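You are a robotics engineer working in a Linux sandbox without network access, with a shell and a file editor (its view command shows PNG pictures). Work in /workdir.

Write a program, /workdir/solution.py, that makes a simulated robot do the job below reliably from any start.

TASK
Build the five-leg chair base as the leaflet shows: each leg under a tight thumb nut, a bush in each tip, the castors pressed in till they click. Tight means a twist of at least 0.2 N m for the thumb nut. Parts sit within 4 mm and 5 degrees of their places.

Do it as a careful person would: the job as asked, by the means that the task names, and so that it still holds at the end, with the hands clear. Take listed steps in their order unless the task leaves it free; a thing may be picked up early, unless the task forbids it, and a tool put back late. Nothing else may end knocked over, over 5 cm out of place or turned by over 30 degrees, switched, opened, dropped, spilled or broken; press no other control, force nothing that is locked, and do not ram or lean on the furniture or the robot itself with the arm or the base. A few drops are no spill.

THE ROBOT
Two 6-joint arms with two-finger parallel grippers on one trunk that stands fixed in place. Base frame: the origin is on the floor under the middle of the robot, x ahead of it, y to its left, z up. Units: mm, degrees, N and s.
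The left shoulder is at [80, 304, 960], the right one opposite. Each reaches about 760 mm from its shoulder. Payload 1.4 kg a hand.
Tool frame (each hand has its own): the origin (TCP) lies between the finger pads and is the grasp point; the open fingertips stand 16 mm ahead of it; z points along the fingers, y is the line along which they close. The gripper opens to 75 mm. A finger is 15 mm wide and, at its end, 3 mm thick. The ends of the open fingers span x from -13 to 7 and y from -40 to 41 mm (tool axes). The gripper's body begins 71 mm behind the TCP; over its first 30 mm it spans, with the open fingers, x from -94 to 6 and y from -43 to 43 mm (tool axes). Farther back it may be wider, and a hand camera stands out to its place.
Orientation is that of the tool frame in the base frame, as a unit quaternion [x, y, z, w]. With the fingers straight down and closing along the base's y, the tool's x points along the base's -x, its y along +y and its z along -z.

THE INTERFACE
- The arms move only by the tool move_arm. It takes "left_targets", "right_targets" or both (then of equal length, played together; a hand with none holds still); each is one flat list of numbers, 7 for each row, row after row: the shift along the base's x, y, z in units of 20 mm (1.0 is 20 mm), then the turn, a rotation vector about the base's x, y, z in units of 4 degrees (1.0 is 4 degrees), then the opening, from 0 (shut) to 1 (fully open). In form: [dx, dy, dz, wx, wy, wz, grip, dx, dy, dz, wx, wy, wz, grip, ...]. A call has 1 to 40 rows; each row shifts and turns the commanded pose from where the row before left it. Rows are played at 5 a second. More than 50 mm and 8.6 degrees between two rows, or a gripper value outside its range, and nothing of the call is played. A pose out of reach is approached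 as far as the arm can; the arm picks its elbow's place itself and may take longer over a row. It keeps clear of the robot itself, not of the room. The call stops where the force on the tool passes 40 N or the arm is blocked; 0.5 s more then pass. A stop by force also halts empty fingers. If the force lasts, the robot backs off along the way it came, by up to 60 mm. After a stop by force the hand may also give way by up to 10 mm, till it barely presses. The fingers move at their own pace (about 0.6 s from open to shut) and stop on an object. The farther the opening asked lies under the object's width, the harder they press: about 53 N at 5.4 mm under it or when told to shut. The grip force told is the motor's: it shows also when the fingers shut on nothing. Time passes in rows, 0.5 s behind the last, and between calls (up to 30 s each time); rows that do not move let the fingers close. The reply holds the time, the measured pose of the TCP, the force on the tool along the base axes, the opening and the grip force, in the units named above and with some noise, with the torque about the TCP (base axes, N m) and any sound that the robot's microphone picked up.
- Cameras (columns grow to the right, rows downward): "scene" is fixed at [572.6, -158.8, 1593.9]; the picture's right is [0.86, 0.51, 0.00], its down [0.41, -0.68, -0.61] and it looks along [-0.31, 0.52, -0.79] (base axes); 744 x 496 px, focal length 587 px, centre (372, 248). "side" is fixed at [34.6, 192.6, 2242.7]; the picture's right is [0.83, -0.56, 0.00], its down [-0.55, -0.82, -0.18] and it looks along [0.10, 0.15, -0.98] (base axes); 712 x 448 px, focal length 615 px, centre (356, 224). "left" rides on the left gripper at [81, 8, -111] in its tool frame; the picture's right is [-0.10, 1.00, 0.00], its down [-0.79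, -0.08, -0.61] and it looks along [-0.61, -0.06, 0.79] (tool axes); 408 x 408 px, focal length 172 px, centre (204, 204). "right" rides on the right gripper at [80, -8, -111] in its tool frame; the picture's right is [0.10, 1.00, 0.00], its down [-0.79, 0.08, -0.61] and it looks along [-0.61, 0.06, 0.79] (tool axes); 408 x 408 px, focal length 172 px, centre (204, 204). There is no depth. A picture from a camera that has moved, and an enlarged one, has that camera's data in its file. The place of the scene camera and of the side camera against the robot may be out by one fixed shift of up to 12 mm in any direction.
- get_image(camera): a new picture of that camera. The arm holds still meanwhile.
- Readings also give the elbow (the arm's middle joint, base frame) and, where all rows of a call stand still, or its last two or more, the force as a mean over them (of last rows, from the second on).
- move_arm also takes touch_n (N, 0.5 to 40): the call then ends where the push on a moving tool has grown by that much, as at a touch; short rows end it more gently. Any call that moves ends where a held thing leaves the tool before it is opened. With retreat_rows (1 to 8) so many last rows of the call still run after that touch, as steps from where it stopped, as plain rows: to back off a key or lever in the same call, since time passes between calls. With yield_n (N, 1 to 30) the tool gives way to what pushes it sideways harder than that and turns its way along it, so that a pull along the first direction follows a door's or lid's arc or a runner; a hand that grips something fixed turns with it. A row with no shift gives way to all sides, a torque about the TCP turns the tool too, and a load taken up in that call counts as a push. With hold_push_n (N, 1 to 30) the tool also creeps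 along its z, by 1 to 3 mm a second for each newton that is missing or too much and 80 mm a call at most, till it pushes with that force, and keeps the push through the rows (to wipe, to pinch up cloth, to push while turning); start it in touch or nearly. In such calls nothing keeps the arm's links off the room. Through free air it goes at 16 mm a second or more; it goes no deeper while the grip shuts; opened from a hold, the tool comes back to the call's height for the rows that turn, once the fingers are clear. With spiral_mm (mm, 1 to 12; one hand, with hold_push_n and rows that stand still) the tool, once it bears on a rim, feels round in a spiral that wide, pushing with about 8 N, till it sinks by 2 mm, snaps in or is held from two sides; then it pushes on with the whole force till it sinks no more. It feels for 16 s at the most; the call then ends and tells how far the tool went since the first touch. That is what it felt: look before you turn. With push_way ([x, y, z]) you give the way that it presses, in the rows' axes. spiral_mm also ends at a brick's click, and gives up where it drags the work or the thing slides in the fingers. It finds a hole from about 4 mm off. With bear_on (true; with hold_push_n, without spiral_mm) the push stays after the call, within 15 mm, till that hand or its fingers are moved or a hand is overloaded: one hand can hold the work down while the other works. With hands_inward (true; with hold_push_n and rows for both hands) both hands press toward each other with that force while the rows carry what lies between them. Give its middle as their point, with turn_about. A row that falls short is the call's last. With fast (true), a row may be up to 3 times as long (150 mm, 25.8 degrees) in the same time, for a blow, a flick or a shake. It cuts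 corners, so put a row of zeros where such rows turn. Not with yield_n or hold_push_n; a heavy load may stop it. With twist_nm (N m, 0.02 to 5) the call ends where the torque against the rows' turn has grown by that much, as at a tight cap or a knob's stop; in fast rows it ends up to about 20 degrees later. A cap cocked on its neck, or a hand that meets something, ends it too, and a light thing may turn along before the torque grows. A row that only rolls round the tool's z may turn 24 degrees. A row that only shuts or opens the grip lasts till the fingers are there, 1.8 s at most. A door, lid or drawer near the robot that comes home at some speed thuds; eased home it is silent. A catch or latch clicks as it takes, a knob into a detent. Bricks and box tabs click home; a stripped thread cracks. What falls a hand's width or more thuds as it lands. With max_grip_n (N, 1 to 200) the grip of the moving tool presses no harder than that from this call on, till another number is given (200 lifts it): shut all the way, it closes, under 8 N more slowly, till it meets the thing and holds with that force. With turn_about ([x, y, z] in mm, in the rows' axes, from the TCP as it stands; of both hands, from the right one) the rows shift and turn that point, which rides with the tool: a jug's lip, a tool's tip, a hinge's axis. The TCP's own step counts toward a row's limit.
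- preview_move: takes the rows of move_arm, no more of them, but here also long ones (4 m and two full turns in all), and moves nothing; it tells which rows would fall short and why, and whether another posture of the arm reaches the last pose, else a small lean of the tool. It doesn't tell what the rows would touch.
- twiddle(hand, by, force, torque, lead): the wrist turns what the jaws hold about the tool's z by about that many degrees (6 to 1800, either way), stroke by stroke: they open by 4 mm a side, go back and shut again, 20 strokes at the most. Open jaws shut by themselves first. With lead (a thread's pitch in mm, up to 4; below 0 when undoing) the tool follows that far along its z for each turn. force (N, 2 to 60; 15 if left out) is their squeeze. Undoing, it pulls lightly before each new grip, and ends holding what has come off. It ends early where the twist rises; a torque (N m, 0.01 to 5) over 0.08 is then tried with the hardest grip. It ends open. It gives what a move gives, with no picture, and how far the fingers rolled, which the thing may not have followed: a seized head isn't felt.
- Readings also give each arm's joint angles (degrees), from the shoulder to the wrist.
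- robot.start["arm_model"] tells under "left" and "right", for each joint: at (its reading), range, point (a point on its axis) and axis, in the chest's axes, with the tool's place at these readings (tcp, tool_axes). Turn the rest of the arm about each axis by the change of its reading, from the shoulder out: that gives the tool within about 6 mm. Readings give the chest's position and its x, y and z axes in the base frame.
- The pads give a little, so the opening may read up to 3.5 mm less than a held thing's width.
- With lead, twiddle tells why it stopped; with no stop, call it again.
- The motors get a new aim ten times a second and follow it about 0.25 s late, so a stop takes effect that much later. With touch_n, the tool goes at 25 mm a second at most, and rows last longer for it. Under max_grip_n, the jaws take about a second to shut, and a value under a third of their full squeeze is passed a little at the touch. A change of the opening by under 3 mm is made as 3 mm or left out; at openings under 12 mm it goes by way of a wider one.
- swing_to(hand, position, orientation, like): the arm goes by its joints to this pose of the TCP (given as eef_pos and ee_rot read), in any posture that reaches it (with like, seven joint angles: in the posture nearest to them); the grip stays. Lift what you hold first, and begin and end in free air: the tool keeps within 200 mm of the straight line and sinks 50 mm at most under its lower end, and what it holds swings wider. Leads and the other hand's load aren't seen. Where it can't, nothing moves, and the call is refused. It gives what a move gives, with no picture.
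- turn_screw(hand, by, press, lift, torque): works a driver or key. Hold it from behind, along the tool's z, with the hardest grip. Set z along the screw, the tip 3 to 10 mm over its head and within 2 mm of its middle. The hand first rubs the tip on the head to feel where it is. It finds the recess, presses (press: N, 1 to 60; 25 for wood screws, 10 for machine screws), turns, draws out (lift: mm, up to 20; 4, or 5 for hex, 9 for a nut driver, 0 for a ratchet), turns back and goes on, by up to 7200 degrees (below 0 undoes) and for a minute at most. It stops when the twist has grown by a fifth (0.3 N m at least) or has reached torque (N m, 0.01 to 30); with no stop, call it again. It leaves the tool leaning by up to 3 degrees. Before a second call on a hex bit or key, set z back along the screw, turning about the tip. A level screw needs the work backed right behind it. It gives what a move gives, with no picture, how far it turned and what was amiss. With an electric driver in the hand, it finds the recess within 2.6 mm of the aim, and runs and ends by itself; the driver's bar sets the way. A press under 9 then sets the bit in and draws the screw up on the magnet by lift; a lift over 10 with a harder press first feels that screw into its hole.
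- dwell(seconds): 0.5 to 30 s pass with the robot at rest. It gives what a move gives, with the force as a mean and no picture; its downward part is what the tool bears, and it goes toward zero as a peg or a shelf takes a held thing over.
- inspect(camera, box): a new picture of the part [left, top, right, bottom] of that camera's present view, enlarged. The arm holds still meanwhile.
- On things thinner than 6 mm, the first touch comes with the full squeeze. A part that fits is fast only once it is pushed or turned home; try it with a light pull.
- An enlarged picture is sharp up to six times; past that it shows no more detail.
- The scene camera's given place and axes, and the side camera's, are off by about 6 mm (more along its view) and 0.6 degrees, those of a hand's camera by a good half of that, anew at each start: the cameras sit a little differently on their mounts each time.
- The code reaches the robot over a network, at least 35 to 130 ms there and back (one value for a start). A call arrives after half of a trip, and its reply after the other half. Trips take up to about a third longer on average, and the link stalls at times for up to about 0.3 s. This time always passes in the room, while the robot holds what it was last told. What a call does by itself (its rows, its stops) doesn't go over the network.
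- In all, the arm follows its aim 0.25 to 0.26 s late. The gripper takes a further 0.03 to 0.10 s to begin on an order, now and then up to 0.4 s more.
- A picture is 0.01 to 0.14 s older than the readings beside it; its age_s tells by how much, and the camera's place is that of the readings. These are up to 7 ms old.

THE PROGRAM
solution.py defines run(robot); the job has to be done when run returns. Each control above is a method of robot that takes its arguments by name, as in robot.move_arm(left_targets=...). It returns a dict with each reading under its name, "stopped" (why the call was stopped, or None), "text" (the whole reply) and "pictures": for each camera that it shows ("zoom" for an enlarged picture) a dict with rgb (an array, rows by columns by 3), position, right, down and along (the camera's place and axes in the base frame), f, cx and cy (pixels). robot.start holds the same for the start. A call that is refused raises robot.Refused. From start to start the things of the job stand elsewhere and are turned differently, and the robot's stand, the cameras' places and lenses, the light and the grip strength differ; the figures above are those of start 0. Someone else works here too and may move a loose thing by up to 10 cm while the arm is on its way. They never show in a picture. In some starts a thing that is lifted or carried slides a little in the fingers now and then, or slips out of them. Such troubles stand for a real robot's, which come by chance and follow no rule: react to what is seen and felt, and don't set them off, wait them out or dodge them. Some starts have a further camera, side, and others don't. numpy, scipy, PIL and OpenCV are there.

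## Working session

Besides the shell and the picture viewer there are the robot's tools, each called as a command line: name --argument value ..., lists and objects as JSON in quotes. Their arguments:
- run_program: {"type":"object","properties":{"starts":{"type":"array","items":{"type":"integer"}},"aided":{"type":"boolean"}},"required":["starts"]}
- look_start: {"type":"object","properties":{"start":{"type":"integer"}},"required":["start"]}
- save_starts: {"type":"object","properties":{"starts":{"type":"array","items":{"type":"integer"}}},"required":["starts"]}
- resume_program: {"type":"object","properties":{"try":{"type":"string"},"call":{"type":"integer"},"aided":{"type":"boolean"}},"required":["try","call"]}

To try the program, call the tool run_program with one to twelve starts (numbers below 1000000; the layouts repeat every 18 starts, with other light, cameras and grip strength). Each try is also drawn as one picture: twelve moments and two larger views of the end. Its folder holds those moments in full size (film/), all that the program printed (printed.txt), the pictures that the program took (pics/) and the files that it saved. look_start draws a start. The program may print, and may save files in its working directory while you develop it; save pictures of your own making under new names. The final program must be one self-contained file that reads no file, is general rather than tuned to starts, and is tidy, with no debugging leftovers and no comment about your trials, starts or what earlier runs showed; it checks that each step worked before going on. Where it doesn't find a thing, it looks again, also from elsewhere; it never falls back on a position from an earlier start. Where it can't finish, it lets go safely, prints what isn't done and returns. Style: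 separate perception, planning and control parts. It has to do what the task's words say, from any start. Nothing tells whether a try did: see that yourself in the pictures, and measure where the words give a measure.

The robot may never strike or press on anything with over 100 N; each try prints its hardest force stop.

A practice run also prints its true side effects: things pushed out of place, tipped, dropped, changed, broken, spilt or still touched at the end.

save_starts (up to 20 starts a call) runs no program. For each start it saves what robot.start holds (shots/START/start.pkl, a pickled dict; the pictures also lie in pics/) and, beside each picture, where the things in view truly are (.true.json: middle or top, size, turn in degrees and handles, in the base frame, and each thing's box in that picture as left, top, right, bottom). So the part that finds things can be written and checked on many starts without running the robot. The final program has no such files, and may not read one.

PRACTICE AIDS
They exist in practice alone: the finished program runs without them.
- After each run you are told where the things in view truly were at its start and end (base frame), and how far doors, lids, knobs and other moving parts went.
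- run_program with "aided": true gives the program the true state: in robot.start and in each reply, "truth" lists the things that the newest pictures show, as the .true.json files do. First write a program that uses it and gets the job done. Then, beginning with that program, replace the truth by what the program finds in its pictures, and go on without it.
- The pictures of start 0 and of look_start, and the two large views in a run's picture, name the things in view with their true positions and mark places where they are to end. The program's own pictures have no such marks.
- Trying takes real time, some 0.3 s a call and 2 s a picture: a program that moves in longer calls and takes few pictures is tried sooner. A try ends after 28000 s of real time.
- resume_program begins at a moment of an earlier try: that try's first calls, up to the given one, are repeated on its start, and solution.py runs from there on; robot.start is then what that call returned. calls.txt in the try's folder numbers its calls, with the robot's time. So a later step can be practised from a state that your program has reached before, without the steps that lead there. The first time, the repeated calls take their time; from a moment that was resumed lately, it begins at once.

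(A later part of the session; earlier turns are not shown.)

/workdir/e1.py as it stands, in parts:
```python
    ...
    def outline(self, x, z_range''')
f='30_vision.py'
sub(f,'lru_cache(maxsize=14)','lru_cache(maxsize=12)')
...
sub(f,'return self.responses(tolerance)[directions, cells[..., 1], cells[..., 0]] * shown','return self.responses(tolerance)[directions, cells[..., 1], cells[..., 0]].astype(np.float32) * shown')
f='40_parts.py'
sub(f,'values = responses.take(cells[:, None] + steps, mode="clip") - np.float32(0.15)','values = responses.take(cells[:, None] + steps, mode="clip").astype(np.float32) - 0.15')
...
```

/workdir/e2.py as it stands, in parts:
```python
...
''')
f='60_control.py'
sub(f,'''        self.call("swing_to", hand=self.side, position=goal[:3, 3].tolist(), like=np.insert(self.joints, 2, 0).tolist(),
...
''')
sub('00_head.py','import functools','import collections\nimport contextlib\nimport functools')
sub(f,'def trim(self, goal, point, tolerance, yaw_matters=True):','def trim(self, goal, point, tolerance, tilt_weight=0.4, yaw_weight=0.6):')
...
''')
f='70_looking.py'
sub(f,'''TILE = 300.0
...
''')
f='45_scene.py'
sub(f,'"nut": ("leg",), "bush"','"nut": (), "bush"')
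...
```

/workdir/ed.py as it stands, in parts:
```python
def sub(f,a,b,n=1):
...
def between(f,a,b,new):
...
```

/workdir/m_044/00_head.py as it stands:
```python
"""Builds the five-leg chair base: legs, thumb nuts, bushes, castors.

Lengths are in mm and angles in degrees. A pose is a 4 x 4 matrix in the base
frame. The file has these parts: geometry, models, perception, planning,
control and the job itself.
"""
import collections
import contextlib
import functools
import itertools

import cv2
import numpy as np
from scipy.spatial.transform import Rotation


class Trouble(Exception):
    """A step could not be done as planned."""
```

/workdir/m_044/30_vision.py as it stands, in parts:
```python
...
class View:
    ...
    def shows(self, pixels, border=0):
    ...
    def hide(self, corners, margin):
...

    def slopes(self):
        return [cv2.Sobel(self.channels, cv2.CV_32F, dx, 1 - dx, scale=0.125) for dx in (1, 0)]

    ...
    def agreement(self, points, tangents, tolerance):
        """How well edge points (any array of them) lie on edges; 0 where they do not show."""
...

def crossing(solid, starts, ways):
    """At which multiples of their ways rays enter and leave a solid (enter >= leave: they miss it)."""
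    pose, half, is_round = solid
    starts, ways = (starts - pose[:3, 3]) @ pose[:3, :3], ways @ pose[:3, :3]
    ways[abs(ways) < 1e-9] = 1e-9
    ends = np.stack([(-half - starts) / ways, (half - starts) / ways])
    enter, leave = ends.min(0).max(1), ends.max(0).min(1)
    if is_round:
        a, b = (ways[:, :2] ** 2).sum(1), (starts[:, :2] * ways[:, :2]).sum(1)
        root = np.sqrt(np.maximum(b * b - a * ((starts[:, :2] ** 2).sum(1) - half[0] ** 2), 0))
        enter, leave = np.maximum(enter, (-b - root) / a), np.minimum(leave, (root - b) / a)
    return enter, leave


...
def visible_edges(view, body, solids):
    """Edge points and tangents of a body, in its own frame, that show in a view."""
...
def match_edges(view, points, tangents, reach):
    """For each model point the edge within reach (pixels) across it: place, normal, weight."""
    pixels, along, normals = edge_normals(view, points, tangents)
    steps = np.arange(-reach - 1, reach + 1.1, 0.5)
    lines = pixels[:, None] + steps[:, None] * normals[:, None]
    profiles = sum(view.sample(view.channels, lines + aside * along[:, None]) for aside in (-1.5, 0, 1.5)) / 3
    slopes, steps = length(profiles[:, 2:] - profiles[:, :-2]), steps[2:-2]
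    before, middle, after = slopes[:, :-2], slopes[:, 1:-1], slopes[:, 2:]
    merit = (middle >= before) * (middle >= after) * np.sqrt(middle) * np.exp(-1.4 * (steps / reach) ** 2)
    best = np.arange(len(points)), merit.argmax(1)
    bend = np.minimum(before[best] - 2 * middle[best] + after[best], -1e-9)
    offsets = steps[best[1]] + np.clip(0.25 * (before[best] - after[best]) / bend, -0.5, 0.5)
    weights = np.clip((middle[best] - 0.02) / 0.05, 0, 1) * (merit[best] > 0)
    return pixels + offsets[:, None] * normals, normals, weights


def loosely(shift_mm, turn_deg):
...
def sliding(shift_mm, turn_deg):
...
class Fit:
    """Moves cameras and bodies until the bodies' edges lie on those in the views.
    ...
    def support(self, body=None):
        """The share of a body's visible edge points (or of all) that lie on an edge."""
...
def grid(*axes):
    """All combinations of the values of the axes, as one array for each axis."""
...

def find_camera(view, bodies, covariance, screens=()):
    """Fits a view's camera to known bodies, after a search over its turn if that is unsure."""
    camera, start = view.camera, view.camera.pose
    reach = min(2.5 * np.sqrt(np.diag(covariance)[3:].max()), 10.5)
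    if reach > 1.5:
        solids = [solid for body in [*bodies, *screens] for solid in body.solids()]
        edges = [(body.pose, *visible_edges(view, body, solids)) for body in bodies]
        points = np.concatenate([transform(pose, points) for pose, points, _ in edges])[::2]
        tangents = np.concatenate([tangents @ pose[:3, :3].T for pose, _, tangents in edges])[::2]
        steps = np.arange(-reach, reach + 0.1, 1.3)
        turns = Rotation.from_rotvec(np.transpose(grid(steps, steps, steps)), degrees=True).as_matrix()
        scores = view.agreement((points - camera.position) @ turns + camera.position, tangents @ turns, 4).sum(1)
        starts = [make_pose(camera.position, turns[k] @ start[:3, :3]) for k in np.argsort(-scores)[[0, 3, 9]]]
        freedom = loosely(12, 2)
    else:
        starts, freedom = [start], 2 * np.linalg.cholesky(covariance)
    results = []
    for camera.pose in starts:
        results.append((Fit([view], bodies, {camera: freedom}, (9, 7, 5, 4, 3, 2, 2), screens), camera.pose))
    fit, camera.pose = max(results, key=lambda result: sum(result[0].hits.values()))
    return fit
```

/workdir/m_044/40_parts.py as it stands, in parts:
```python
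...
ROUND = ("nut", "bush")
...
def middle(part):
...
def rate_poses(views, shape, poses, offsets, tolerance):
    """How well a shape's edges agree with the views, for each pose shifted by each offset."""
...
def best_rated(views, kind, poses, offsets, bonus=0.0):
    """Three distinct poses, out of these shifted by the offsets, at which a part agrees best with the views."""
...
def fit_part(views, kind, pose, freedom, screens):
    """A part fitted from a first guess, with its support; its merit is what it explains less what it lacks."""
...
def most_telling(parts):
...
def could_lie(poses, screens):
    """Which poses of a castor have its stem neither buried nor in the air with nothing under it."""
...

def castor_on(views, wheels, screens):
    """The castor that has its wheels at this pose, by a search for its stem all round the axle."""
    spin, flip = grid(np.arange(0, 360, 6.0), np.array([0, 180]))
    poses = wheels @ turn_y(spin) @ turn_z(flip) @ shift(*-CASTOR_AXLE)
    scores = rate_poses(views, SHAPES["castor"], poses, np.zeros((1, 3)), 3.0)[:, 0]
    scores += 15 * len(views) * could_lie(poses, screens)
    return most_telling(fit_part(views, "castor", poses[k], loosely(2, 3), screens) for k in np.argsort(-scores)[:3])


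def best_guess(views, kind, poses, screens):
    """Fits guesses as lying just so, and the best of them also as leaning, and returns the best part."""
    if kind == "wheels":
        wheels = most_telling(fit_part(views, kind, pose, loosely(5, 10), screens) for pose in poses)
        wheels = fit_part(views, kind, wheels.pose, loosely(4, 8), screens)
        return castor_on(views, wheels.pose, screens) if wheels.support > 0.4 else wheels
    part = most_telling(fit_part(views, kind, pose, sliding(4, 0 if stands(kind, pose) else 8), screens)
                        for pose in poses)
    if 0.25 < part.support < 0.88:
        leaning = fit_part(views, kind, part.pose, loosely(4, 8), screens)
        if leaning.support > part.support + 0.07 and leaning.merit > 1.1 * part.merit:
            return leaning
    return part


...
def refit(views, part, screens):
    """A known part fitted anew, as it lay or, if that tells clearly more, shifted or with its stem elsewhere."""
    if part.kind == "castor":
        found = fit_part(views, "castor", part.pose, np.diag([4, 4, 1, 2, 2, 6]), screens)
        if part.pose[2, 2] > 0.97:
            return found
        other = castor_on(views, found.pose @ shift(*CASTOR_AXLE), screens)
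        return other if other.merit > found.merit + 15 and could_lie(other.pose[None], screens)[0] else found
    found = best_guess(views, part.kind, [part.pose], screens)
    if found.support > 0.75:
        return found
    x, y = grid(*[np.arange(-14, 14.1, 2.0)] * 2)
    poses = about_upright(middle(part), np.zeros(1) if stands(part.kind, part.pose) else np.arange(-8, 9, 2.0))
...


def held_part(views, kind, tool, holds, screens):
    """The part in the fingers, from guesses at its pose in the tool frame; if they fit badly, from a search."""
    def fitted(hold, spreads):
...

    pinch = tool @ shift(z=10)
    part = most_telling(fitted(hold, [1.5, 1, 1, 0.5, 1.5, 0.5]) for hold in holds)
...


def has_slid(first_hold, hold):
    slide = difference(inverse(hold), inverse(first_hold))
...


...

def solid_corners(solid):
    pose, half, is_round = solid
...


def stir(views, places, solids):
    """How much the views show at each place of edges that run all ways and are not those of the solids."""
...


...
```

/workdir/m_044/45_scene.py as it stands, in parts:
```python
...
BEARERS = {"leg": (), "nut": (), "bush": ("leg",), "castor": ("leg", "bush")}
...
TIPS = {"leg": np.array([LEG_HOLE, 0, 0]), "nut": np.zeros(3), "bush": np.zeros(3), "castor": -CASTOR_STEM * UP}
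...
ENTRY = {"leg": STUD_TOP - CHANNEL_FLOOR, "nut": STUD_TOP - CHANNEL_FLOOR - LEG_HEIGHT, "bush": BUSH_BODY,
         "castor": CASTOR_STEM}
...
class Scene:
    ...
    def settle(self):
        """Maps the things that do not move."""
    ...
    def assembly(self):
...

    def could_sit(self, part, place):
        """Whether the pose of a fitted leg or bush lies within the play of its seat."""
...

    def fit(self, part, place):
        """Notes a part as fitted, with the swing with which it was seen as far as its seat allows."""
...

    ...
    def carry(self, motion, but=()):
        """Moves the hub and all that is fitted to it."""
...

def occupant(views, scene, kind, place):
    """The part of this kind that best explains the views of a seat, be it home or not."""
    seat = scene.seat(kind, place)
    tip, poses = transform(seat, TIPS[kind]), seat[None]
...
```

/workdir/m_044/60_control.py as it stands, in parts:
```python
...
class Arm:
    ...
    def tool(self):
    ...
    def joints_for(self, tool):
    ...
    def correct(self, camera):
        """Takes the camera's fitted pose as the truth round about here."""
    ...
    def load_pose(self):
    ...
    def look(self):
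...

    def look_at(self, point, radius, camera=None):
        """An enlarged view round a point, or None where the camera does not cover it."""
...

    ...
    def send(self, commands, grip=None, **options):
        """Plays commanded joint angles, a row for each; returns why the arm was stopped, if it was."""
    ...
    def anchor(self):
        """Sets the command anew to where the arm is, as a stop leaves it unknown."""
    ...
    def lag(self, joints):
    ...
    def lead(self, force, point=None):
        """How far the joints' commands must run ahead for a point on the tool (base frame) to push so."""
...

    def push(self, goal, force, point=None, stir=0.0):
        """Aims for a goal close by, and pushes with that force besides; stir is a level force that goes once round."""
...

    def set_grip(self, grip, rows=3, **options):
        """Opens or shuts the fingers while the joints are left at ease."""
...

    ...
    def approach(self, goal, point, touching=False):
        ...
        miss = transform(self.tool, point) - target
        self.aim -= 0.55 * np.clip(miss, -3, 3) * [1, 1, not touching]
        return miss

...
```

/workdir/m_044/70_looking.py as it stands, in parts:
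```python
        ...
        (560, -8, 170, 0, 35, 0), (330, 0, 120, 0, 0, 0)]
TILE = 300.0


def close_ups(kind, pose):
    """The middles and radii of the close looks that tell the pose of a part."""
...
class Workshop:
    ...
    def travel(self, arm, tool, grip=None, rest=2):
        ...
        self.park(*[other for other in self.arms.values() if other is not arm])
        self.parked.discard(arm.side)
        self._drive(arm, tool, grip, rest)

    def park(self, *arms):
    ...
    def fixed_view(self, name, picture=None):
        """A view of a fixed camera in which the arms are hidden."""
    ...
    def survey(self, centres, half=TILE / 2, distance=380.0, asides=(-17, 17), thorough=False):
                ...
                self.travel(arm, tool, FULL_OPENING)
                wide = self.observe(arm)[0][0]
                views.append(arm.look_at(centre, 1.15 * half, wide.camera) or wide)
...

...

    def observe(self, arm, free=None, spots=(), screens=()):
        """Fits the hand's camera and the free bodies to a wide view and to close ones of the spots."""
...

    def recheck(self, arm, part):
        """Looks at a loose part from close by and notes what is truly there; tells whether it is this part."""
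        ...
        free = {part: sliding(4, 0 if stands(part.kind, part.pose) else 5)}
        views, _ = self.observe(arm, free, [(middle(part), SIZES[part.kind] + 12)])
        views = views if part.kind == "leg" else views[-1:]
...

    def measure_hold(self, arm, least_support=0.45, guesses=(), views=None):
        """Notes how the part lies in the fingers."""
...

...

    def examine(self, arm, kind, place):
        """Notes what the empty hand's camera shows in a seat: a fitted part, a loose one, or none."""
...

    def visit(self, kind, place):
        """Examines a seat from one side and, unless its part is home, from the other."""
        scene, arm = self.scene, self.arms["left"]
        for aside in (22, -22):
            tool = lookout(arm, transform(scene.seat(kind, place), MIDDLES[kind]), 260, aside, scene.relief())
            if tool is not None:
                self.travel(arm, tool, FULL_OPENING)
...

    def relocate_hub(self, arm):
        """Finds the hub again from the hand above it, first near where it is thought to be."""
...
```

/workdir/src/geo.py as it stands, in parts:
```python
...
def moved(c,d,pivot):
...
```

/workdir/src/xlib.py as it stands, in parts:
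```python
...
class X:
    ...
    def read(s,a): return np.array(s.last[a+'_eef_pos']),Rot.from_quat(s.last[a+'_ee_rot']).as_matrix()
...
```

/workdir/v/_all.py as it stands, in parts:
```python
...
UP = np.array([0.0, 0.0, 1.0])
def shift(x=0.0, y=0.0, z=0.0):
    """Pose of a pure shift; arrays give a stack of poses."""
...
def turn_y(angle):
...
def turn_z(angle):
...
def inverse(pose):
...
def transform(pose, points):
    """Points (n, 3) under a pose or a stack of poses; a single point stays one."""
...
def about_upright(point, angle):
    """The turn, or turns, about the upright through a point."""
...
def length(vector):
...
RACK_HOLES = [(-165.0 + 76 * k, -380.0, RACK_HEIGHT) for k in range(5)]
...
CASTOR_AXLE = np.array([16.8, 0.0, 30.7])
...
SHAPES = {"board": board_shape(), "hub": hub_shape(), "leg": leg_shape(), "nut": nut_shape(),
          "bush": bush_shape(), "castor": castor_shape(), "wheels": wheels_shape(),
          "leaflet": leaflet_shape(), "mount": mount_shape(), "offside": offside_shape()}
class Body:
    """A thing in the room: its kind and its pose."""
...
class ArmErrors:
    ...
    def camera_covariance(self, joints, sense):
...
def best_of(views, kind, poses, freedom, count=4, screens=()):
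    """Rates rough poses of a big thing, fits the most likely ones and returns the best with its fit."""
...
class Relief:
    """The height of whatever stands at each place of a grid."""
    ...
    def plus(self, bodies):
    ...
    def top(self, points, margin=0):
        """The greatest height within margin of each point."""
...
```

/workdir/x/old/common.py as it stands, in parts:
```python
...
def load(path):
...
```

```bash
cd /workdir; python - <<'E'
from ed import *
sub('00_head.py','import contextlib\n','import contextlib\nimport copy\n')
# ---- vision
sub('30_vision.py','''    def slopes(self):''','''    def without(self, body):
        """A copy of this view in which the body is hidden, so that its edges are not taken for another's."""
        view = copy.copy(self)
        view.hidden = self.hidden.copy()
        for solid in body.solids():
            view.hide(solid_corners(solid), 0.9)
        return view

    def slopes(self):''')
src=open('m/40_parts.py').read();i=src.index('def solid_corners');j=src.index('def stir(')
corners=src[i:j];open('m/40_parts.py','w').write(src[:i]+src[j:])
sub('30_vision.py','def crossing(',corners+'def crossing(')
sub('30_vision.py','''np.exp(-1.4 * (steps / reach) ** 2)
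''','''np.exp(-1.4 * (steps / reach) ** 2)
    merit *= view.shows(lines[:, 2:-2])
''')
between('30_vision.py','def find_camera(','        steps = np.arange(-reach, reach + 0.1, 1.3)','''def placed_edges(view, bodies, screens):
    """The edge points and tangents (base frame) of all the bodies, as far as they show in a view."""
    solids = [solid for body in [*bodies, *screens] for solid in body.solids()]
    edges = [(body.pose, *visible_edges(view, body, solids)) for body in bodies]
    return (np.concatenate([transform(pose, points) for pose, points, _ in edges]),
            np.concatenate([tangents @ pose[:3, :3].T for pose, _, tangents in edges]))


def find_shift(view, bodies, screens):
    """How far bodies that stand together truly are beside their places, by a search in a close view."""
    camera, start, results = view.camera, view.camera.pose, []
    points, tangents = placed_edges(view, bodies, screens)
    x, y = grid(*[np.arange(-8, 8.1, 1.0)] * 2)
    shifts = np.c_[x, y, 0 * x]
    scores = view.agreement(points + shifts[:, None], tangents, 5).sum(1)
    for _ in range(3):
        best = shifts[scores.argmax()]
        scores[length(shifts - best) < 2.2] = -np.inf
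        camera.pose = shift(*-best) @ start
        fit = Fit([view], bodies, {camera: sliding(1.5, 0)}, (6, 4, 3, 2), screens)
        results.append((sum(fit.hits.values()) - 0.5 * length(best), start[:3, 3] - camera.position))
    camera.pose = start
    return max(results, key=lambda result: result[0])[1]


def find_camera(view, bodies, covariance, screens=()):
    """Fits a view's camera to known bodies, after a search over its turn if that is unsure."""
    camera, start = view.camera, view.camera.pose
    reach = min(2.5 * np.sqrt(np.diag(covariance)[3:].max()), 10.5)
    if reach > 1.5:
        points, tangents = (edges[::2] for edges in placed_edges(view, bodies, screens))
''')
# ---- parts
between('40_parts.py','def castor_on(','def best_guess(','''def is_racked(poses, screens):
    """Which poses of a castor have it upright in a hole of the rack."""
    holes = np.concatenate([transform(body.pose, RACK_HOLES) for body in screens if body.kind == "board"])
    return (length(poses[..., None, :3, 3] - holes).min(-1) < 5.5) & (poses[..., 2, 2] > 0.96)


def castor_on(views, wheels, screens, held=False):
    """The castor that has its wheels at this pose, by a search for its stem all round the axle."""
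    spin, flip = grid(np.arange(0, 360, 5.0), np.array([0, 180]))
    poses = wheels @ turn_y(spin) @ turn_z(flip) @ shift(*-CASTOR_AXLE)
    scores = rate_poses(views, SHAPES["castor"], poses, np.zeros((1, 3)), 3.0)[:, 0]
    if not held:
        racked = is_racked(poses, screens)
        scores += 15 * len(views) * could_lie(poses, screens)
        poses, scores = (poses[racked], scores[racked]) if racked.any() else (poses, scores)
    return most_telling(fit_part(views, "castor", poses[k], loosely(2, 3), screens) for k in np.argsort(-scores)[:3])


''')
sub('40_parts.py','''        return other if other.merit > found.merit + 15 and could_lie(other.pose[None], screens)[0] else found
''','''        better = other.merit > found.merit + 15 and could_lie(other.pose[None], screens)[0]
        return other if better or is_racked(other.pose, screens) else found
''')
between('40_parts.py','''    pinch = tool @ shift(z=10)''','def has_slid','''    pinch, close = tool @ shift(z=10), views[1:] or views
    part = most_telling(fitted(hold, [1.5, 1, 1, 0.5, 3 if kind == "castor" else 1.5, 0.5]) for hold in holds)
    if kind == "castor":        # its body swings round the axle between the wheels
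        other = castor_on(close, part.pose @ shift(*CASTOR_AXLE), screens, held=True)
        part = other if other.merit > part.merit + 8 else part
    if part.support > 0.7:
        return part
    x, z = grid(np.arange(-12, 12.1, 2.0), np.arange(-8, 8.1, 2.0))
    spins = np.arange(-180, 180, 6.0) if kind != "leg" else np.arange(-24, 25, 2.0)
    poses = pinch @ turn_y(spins) @ inverse(pinch) @ tool @ holds[0]
    poses = best_rated(close, kind, poses, np.c_[x, 0 * x, z] @ tool[:3, :3].T, -abs(spins[:, None]) / 15)
    other = most_telling(fitted(inverse(tool) @ pose, [3, 1.5, 3, 3, 5, 3]) for pose in poses)
    return other if other.merit > part.merit + 10 and other.support > part.support + 0.08 else part


''')
# ---- scene
between('45_scene.py','    def could_sit(','    def fit(','')
sub('45_scene.py','''

def occupant(''','''
    def move_board(self, pose):
        """Gives the board another pose, and takes along all that is on it."""
        motion, on_board = pose @ inverse(self.board.pose), Relief(0.0).plus([self.board])
        for body in [self.board] + [part for part in self.loose if on_board.top(middle(part)) > 0]:
            body.pose = motion @ body.pose
        self.carry(motion)
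        self.settle()


def occupant(''')
# ---- arm
sub('60_control.py','''    def look_at(self''','''    def looks(self, spots):
        """A wide view and close ones of the spots (middle and radius) that the camera covers."""
        wide = self.look()
        return [wide] + [view for view in (self.look_at(*spot, wide.camera) for spot in spots) if view]

    def look_at(self''')
between('60_control.py','    def push(','    def set_grip(','''    def push(self, goal, force, point, stir=0.0, wiggle=0.0):
        """Aims for a goal close by, and has a point (base frame) push with that force besides.

        Meanwhile a level force, stir, goes once round and the tool wiggles about the upright through the point.
        """
        joints = self.joints_for(goal)
        ways = np.sign(joints - self.joints) * (abs(joints - self.joints) > 0.3)
        self.sense = np.where(ways, ways, self.sense)
        turns = np.arange(0, 360, 15.0) if stir else np.zeros(0)
        forces = [force + transform(turn_z(turn), [stir, 0, 0]) for turn in turns] + [force] * 3
        path = self.joints_for(about_upright(point, np.r_[wiggle * np.sin(np.radians(4 * turns)), 0, 0, 0]) @ goal)
        return self.send(path + self.BIAS + self.lag(joints) * ways + [self.lead(each, point) for each in forces])

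''')
sub('60_control.py','''np.clip(miss, -3, 3) * [1, 1, not touching]''','''np.clip(miss, [-3, -3, -7], [3, 3, 0 if touching else 3])''')
# ---- workshop
sub('70_looking.py','''        self.parked.discard(arm.side)
''','''        if arm.side in self.parked:
            self.parked.remove(arm.side)
            arm.anchor()            # a stop of the other arm sets the commands of both anew
''')
between('70_looking.py','    def observe(','    def recheck(','''    def register(self, arm, views, free=None, screens=(), reaches=(8, 6, 4, 3, 2, 2)):
        """Fits the hand's camera and the free bodies to its views."""
        scene, free, camera = self.scene, free or {}, views[0].camera
        freedom = {camera: np.linalg.cholesky(arm.errors.camera_covariance(arm.joints, arm.sense)), **free}
        bodies, hub_before = list({body: None for body in [scene.board, scene.hub, *free]}), scene.hub.pose
        fit = Fit(views, bodies, freedom, reaches, [scene.mount, *scene.bodies(), *screens])
        scene.carry(scene.hub.pose @ inverse(hub_before), but=bodies)
        arm.correct(camera)
        return fit

    def observe(self, arm, free=None, spots=()):
        """Takes a wide view and close ones of the spots, and fits the camera and the free bodies to them."""
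        views = arm.looks(spots)
        self.register(arm, views[:1], free)
        if spots:
            self.register(arm, views, free, reaches=CLOSE_REACHES)
        return views

''')
sub('70_looking.py','TILE = 300.0\n','TILE = 300.0\nCLOSE_REACHES = (10, 7, 5, 3, 2, 2)\n')
sub('70_looking.py','self.observe(arm)[0][0]','self.observe(arm)[0]')
sub('70_looking.py','views, _ = self.observe(arm, free','views = self.observe(arm, free')
between('70_looking.py','    def measure_hold(','    def examine(','''    def measure_hold(self, arm, least_support=0.45, guesses=(), spots=()):
        """Notes how the part lies in the fingers; returns the views, with the part hidden in them."""
        kind, screens = arm.load.kind, self.scene.bodies()
        views = arm.looks(spots or close_ups(kind, arm.load_pose))
        part = held_part(views, kind, arm.tool, list(guesses) or [arm.hold], screens)
        if part.support < least_support:
            raise Trouble(f"the {kind} does not show in the fingers")
        if part.support > 0.45:
            arm.hold = inverse(arm.tool) @ part.pose
        return [view.without(Body(kind, arm.load_pose)) for view in views]

    # ---- looks at the hub and its seats

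    def watch_seat(self, arm, kind, place):
        """Looks closely at a seat and at the part over it or in it, and corrects the arm's pose by that seat."""
        scene, seat = self.scene, self.scene.seat(kind, place)
        if arm.load:
            rim, spots = transform(seat, TIPS[kind]) + ENTRY[kind] * UP, close_ups(kind, arm.load_pose)
            if kind != "leg":
                spots = [((rim + arm.load_pose[:3, 3]) / 2 + 5 * UP * (kind in ROUND), 32)] + spots * (kind == "castor")
            views, screens = self.measure_hold(arm, spots=spots), []
        else:
            views, screens = arm.looks(close_ups(kind, seat)), [Body(kind, seat)]
        self.register(arm, views[:1], {scene.hub: sliding(2, 1)}, screens)
        fit = self._fit_bearers(arm, views, kind, place, screens)
        bearer = scene.fitted[BEARERS[kind][-1], place] if BEARERS[kind] else scene.hub
        if max(fit.support(scene.hub), fit.support(bearer)) < 0.5:
            self.relocate_hub(arm)
            raise Trouble("the hub is not where it was")
        if arm.load and fit.seen[bearer] > 40 and fit.support(bearer) < 0.35:
            raise Trouble(f"the {bearer.kind} does not show under the {kind}")
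        return views

    def _fit_bearers(self, arm, views, kind, place, screens):
        """Fits the hub and the parts that bear a seat; how far these lie off their places is put down to the arm."""
        scene, camera = self.scene, views[0].camera
        bearers = [scene.fitted[other, place] for other in BEARERS[kind]]
        on_hub = [inverse(scene.hub.pose) @ body.pose for body in bearers]
        searched = bearers and arm.load and len(views) > 1
        way = find_shift(views[1], bearers, []) if searched else np.zeros(3)
        for body in bearers:
            body.pose = shift(*way) @ body.pose
        free = {scene.hub: sliding(2, 1), **{body: sliding(1.5, body.kind == "leg") for body in bearers}}
        fit = self.register(arm, views, free, screens, CLOSE_REACHES[2 * bool(searched):])
        found = scene.seat(kind, place)[:3, 3]
        for body, pose in zip(bearers, on_hub):
            body.pose = scene.hub.pose @ pose
        camera.pose = shift(*scene.seat(kind, place)[:3, 3] - found) @ camera.pose
        arm.correct(camera)
        return fit

''')
sub('70_looking.py','''        scene, arm = self.scene, self.arms["left"]
        for aside''','''        scene, arm = self.scene, self.arms["left"]
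        if any((other, place) not in scene.fitted for other in BEARERS[kind]):
            return
        for aside''')
sub('70_looking.py','''    def relocate_hub(''','''    def relocate_board(self):
        """Follows the board, if the fixed cameras show that it has been moved."""
        self.park(*self.arms.values())
        board, views = self.scene.board, [self.fixed_view(name) for name in self.fixed]
        x, y, turn = grid(*[np.arange(-60, 61, 6.0)] * 2, np.arange(-10, 10.1, 1.0))
        found, fit = best_of(views, "board", board.pose @ shift(x, y) @ turn_z(turn), sliding(6, 1), 3,
                             self.scene.assembly() + self.scene.loose)
        if fit.support() > 0.5 and length(found.points() - board.points()).max() > 5:
            self.scene.move_board(found.pose)

    def relocate_hub(''')
E
grep -n "observe(" m/*.py
```

```text
m/70_looking.py:156:                wide = self.observe(arm)[0]
m/70_looking.py:175:    def observe(self, arm, free=None, spots=()):
m/70_looking.py:187:        views = self.observe(arm, free, [(middle(part), SIZES[part.kind] + 12)])
m/70_looking.py:308:                return self.observe(arm, {hub: sliding(3, 2)})
m/75_skills.py:101:        shop.observe(arm, {scene.hub: sliding(3, 1)}, [(transform(tool, pinch), 60)])
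```

```bash
cd /workdir; wc -l m/*; cat m/70_looking.py
```

```text
    20 m/00_head.py
   104 m/10_geometry.py
   402 m/20_models.py
    68 m/25_errors.py
   344 m/30_vision.py
    64 m/35_search.py
   304 m/40_parts.py
   145 m/45_scene.py
    88 m/50_space.py
   416 m/55_grasps.py
   220 m/60_control.py
   309 m/70_looking.py
   329 m/75_skills.py
   149 m/80_job.py
  2962 total


# =============================================================================
# Control: moving the cameras about and keeping the scene up to date
# =============================================================================

PARKINGS = [{"left": 55, "right": -55}, {"left": 105, "right": -55}, {"left": 5, "right": -100}]
# Poses from which an arm learns its errors: reach, swing, height, roll, tilt, way of the tilt.
TOUR = [(340, 0, 210, 0, 0, 0), (380, 22, 160, -70, 0, 0), (400, -18, 160, 70, 0, 0), (440, 0, 140, 20, 30, 0),
        (360, 12, 160, -30, 25, -90), (300, -12, 190, 40, 20, 90), (450, 0, 120, -60, 0, 0),
        (560, -8, 170, 0, 35, 0), (330, 0, 120, 0, 0, 0)]
TILE = 300.0
CLOSE_REACHES = (10, 7, 5, 3, 2, 2)


def close_ups(kind, pose):
    """The middles and radii of the close looks that tell the pose of a part."""
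    if kind == "leg":
        return [(transform(pose, [x, 0, LEG_HEIGHT / 2]), 34) for x in (LEG_HOLE, LEG_SOCKET)]
    return [(transform(pose, MIDDLES[kind]), SIZES[kind] + 12)]


class Workshop:
    """The robot with its arms and cameras, and what it knows of the scene."""

    def __init__(self, robot):
        pictures = robot.start["pictures"]
        self.robot = robot
        self.arms = {side: Arm(robot, side, pictures[side]) for side in MIRROR}
        self.fixed = {name: (Lens(picture), Camera(stated_camera_pose(picture)))
                      for name, picture in pictures.items() if name not in MIRROR}
        self.parking, self.parked, self.scene = PARKINGS[0], set(), None

    # ---- getting about

    def travel(self, arm, tool, grip=None, rest=2):
        """Takes the tool to a pose by a free route, while the other arm keeps out of the way."""
        self.park(*[other for other in self.arms.values() if other is not arm])
        if arm.side in self.parked:
            self.parked.remove(arm.side)
            arm.anchor()            # a stop of the other arm sets the commands of both anew
        self._drive(arm, tool, grip, rest)

    def park(self, *arms):
        for arm in arms:
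            if arm.side not in self.parked:
                self._drive(arm, hand_pose(arm.side, 240, self.parking[arm.side], 1010, tilt=5), None, 0)
                self.parked.add(arm.side)

    def _drive(self, arm, tool, grip, rest):
        arm.correction, arm.aim = np.eye(4), np.zeros(3)
        goal = arm.joints_for(tool)
        if self.scene is None:
            path = joint_line(arm.joints, goal)
        else:
            path = plan_route(arm.errors, arm.joints, goal, arm.points(), self.scene.relief())
        arm.go(path, grip, rest)

    # ---- first finding the work

    def fixed_view(self, name, picture=None):
        """A view of a fixed camera in which the arms are hidden."""
        picture = picture or self.robot.get_image(camera=name)["pictures"][name]
        return self.hide_arms(View(picture, self.fixed[name][1]))

    def hide_arms(self, view, but=None):
        for arm in self.arms.values():
            for corners in arm_hulls(arm.errors.links(arm.joints)) * (arm is not but):
                view.hide(corners, 5)
        return view

    def locate(self):
        """Finds the hub, the board and the leaflet, parking the arms elsewhere if they hide them."""
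        for self.parking in PARKINGS:
            self.parked.clear()
            self.park(*self.arms.values())
            views = [self.fixed_view(name) for name in self.fixed]
            found = [(view, *find_hub(view)) for view in views]
            view, hub, fit = max(found, key=lambda entry: entry[2].hits[entry[1]])
            if fit.support() > 0.6 and fit.seen[hub] > 250:
                board, fit = find_board(view, hub)
                if fit.support() > 0.5:
                    break
        else:
            raise Trouble("the hub and its board were not found")
        board.pose = board.pose @ turn_z(180 * (heading(board.pose[:3, 0]) ** 2 > 110 ** 2))
        hub.pose = shift(z=board.position[2] - hub.position[2]) @ hub.pose
        for other in views:
            if other is not view:
                find_camera(other, [board, hub], loosely(15, 1.5) ** 2)
        self.scene = Scene(board, hub, find_leaflet(views, board))

    def calibrate(self, arm, target):
        """Learns an arm's errors from its camera's views of the board and the hub."""
        scene, good = self.scene, 0
        away = target - shoulder(arm.side)
        for number, (reach, swing, height, *turns) in enumerate(TOUR * 2):
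            again = number >= len(TOUR)
            if again and good >= 7:
                break
            lean = np.clip((length(away[:2]) - 450) / 8, 0, 25) * (reach < 500)
            height += scene.level + 40 * again
            tool = hand_pose(arm.side, reach + 5 * lean, heading(away) + swing, height, *turns)
            tool = nudge(np.r_[0, 0, 0, lean * unit(np.cross(away, UP))], tool[:3, 3]) @ tool
            if scene.relief().gap(tool, arm.points(), 30) < 10:
                continue
            self.travel(arm, tool, FULL_OPENING, 3)
            good += self._sight(arm)
        if good < 4:
            raise Trouble(f"the {arm.side} hand's camera does not make out the board")

    def _sight(self, arm):
        picture, errors, hub = arm.picture(), arm.errors, self.scene.hub
        view = View(picture, Camera(errors.mount()))
        fit = Fit([view], [Body("fingers", np.eye(4), finger_shape(arm.width))], {view.camera: loosely(6, 1)})
        if fit.support() > 0.7:
            errors.learn(np.full(6, np.nan), np.zeros(6), view.camera.pose, fit.covariance(view.camera))
        view, bodies, screens = arm.view(picture), [self.scene.board, hub], [self.scene.mount]
        self.hide_arms(view, but=arm)
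        fit = find_camera(view, bodies, errors.camera_covariance(arm.joints, arm.sense), screens)
        if fit.support() < 0.5 or sum(fit.seen.values()) < 80:
            return False
        fit = Fit([view], bodies, {view.camera: loosely(5, 1), hub: sliding(0.5, 0.1)}, (4, 3, 2, 2), screens)
        errors.learn(arm.joints, arm.sense, view.camera.pose, fit.covariance(view.camera))
        return True

    def get_ready(self):
        self.locate()
        scene, (left, right) = self.scene, self.arms.values()
        self.calibrate(left, scene.hub.position)
        scene.mount.pose = left.errors.foot()
        scene.settle()
        right.errors.values[:3] = left.errors.values[:3]
        self.calibrate(right, transform(scene.board.pose, [-60, -290, 0]))

    # ---- finding the parts

    def tiles(self):
        """Middles of squares that cover the board and the table round it, the likeliest first."""
        places = [(x, y, 0) for y in (-170, -450, 320, 80) for x in (180, -110)]
        return list(transform(self.scene.board.pose, places))

    def survey(self, centres, half=TILE / 2, distance=380.0, asides=(-17, 17), thorough=False):
        """Finds the loose parts in squares round the centres, from the fixed cameras and the nearer hand's."""
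        views = []
        self.park(*self.arms.values())
        for centre, (name, (lens, camera)) in itertools.product(centres, self.fixed.items()):
            box = lens.box_round(transform(inverse(camera.pose), centre), 1.36 * half)
            if box:
                views.append(self.fixed_view(name, self.robot.inspect(camera=name, box=box)["pictures"]["zoom"]))
        for centre, aside in itertools.product(centres, asides):
            arm = min(self.arms.values(), key=lambda arm: length(centre - shoulder(arm.side)))
            tool = lookout(arm, centre, distance, aside, self.scene.relief())
            if tool is not None:
                self.travel(arm, tool, FULL_OPENING)
                wide = self.observe(arm)[0]
                views.append(arm.look_at(centre, 1.15 * half, wide.camera) or wide)
        for centre in centres:
            find_parts(views, self.scene, centre, half, thorough)
        self.scene.drop_phantoms()
        self.scene.surveyed = True

    # ---- close looks

    def register(self, arm, views, free=None, screens=(), reaches=(8, 6, 4, 3, 2, 2)):
        """Fits the hand's camera and the free bodies to its views."""
        scene, free, camera = self.scene, free or {}, views[0].camera
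        freedom = {camera: np.linalg.cholesky(arm.errors.camera_covariance(arm.joints, arm.sense)), **free}
        bodies, hub_before = list({body: None for body in [scene.board, scene.hub, *free]}), scene.hub.pose
        fit = Fit(views, bodies, freedom, reaches, [scene.mount, *scene.bodies(), *screens])
        scene.carry(scene.hub.pose @ inverse(hub_before), but=bodies)
        arm.correct(camera)
        return fit

    def observe(self, arm, free=None, spots=()):
        """Takes a wide view and close ones of the spots, and fits the camera and the free bodies to them."""
        views = arm.looks(spots)
        self.register(arm, views[:1], free)
        if spots:
            self.register(arm, views, free, reaches=CLOSE_REACHES)
        return views

    def recheck(self, arm, part):
        """Looks at a loose part from close by and notes what is truly there; tells whether it is this part."""
        scene, before = self.scene, part.pose
        free = {part: sliding(4, 0 if stands(part.kind, part.pose) else 5)}
        views = self.observe(arm, free, [(middle(part), SIZES[part.kind] + 12)])
        views = views if part.kind == "leg" else views[-1:]
        scene.loose.remove(part)
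        screens = [scene.mount, *scene.bodies()]
        found = refit(views, part, screens)
        if found.support < 0.7:
            floor = Relief(scene.level - BOARD_THICKNESS).plus([scene.board])
            place = transform(before, [LEG_HOLE, 0, 0] if part.kind == "leg" else MIDDLES[part.kind])
            other = identify(views, np.r_[place[:2], floor.top(place)], floor, screens)
            if other and other.merit > 1.15 * found.merit + 5:
                found = other
        if not believable(found, screens):
            return False
        if found.kind == part.kind:
            part.pose, part.merit, part.support = found.pose, max(part.merit, found.merit), found.support
            found = part
        scene.loose.append(found)
        return found is part

    def measure_hold(self, arm, least_support=0.45, guesses=(), spots=()):
        """Notes how the part lies in the fingers; returns the views, with the part hidden in them."""
        kind, screens = arm.load.kind, self.scene.bodies()
        views = arm.looks(spots or close_ups(kind, arm.load_pose))
        part = held_part(views, kind, arm.tool, list(guesses) or [arm.hold], screens)
        if part.support < least_support:
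            raise Trouble(f"the {kind} does not show in the fingers")
        if part.support > 0.45:
            arm.hold = inverse(arm.tool) @ part.pose
        return [view.without(Body(kind, arm.load_pose)) for view in views]

    # ---- looks at the hub and its seats

    def watch_seat(self, arm, kind, place):
        """Looks closely at a seat and at the part over it or in it, and corrects the arm's pose by that seat."""
        scene, seat = self.scene, self.scene.seat(kind, place)
        if arm.load:
            rim, spots = transform(seat, TIPS[kind]) + ENTRY[kind] * UP, close_ups(kind, arm.load_pose)
            if kind != "leg":
                spots = [((rim + arm.load_pose[:3, 3]) / 2 + 5 * UP * (kind in ROUND), 32)] + spots * (kind == "castor")
            views, screens = self.measure_hold(arm, spots=spots), []
        else:
            views, screens = arm.looks(close_ups(kind, seat)), [Body(kind, seat)]
        self.register(arm, views[:1], {scene.hub: sliding(2, 1)}, screens)
        fit = self._fit_bearers(arm, views, kind, place, screens)
        bearer = scene.fitted[BEARERS[kind][-1], place] if BEARERS[kind] else scene.hub
        if max(fit.support(scene.hub), fit.support(bearer)) < 0.5:
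            self.relocate_hub(arm)
            raise Trouble("the hub is not where it was")
        if arm.load and fit.seen[bearer] > 40 and fit.support(bearer) < 0.35:
            raise Trouble(f"the {bearer.kind} does not show under the {kind}")
        return views

    def _fit_bearers(self, arm, views, kind, place, screens):
        """Fits the hub and the parts that bear a seat; how far these lie off their places is put down to the arm."""
        scene, camera = self.scene, views[0].camera
        bearers = [scene.fitted[other, place] for other in BEARERS[kind]]
        on_hub = [inverse(scene.hub.pose) @ body.pose for body in bearers]
        searched = bearers and arm.load and len(views) > 1
        way = find_shift(views[1], bearers, []) if searched else np.zeros(3)
        for body in bearers:
            body.pose = shift(*way) @ body.pose
        free = {scene.hub: sliding(2, 1), **{body: sliding(1.5, body.kind == "leg") for body in bearers}}
        fit = self.register(arm, views, free, screens, CLOSE_REACHES[2 * bool(searched):])
        found = scene.seat(kind, place)[:3, 3]
        for body, pose in zip(bearers, on_hub):
            body.pose = scene.hub.pose @ pose
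        camera.pose = shift(*scene.seat(kind, place)[:3, 3] - found) @ camera.pose
        arm.correct(camera)
        return fit

    def examine(self, arm, kind, place):
        """Notes what the empty hand's camera shows in a seat: a fitted part, a loose one, or none."""
        scene, key = self.scene, (kind, place)
        scene.fitted.pop(key, None)
        scene.loose = [part for part in scene.loose if part.kind != kind or scene.place_under(kind, part.pose) != place]
        part = occupant(self.watch_seat(arm, kind, place), scene, kind, place)
        home = scene.is_home(kind, place, part.pose)
        if part.support < (0.4 if home and key in scene.fast else 0.55):
            return None
        if home and (key in scene.fast or kind in ("leg", "bush")):
            scene.fit(part, place)
        else:
            scene.loose.append(part)
        return part

    def visit(self, kind, place):
        """Examines a seat from one side and, unless its part is home, from the other."""
        scene, arm = self.scene, self.arms["left"]
        if any((other, place) not in scene.fitted for other in BEARERS[kind]):
            return
        for aside in (22, -22):
            tool = lookout(arm, transform(scene.seat(kind, place), MIDDLES[kind]), 260, aside, scene.relief())
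            if tool is not None:
                self.travel(arm, tool, FULL_OPENING)
                self.examine(arm, kind, place)
            if (kind, place) in scene.fitted:
                return
        if not any(scene.place_under(kind, part.pose) == place for part in scene.supply(kind)):
            scene.fast.discard((kind, place))
            if kind == "castor":
                self.visit("bush", place)

    def relocate_board(self):
        """Follows the board, if the fixed cameras show that it has been moved."""
        self.park(*self.arms.values())
        board, views = self.scene.board, [self.fixed_view(name) for name in self.fixed]
        x, y, turn = grid(*[np.arange(-60, 61, 6.0)] * 2, np.arange(-10, 10.1, 1.0))
        found, fit = best_of(views, "board", board.pose @ shift(x, y) @ turn_z(turn), sliding(6, 1), 3,
                             self.scene.assembly() + self.scene.loose)
        if fit.support() > 0.5 and length(found.points() - board.points()).max() > 5:
            self.scene.move_board(found.pose)

    def relocate_hub(self, arm):
        """Finds the hub again from the hand above it, first near where it is thought to be."""
        scene, hub, view = self.scene, self.scene.hub, arm.look()
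        for steps in (np.arange(-30, 31, 5.0), np.arange(-120, 121, 7.5)):
            x, y, turn = grid(steps, steps, np.arange(-35, 36, 1.5))
            poses = shift(x, y) @ hub.pose @ turn_z(turn)
            found, fit = best_of([view], "hub", poses, sliding(8, 3), 4, scene.loose)
            if fit.support() > (0.4 if scene.fitted else 0.55):
                scene.carry(found.pose @ inverse(hub.pose))
                return self.observe(arm, {hub: sliding(3, 2)})
        raise Trouble("the hub does not show")
```

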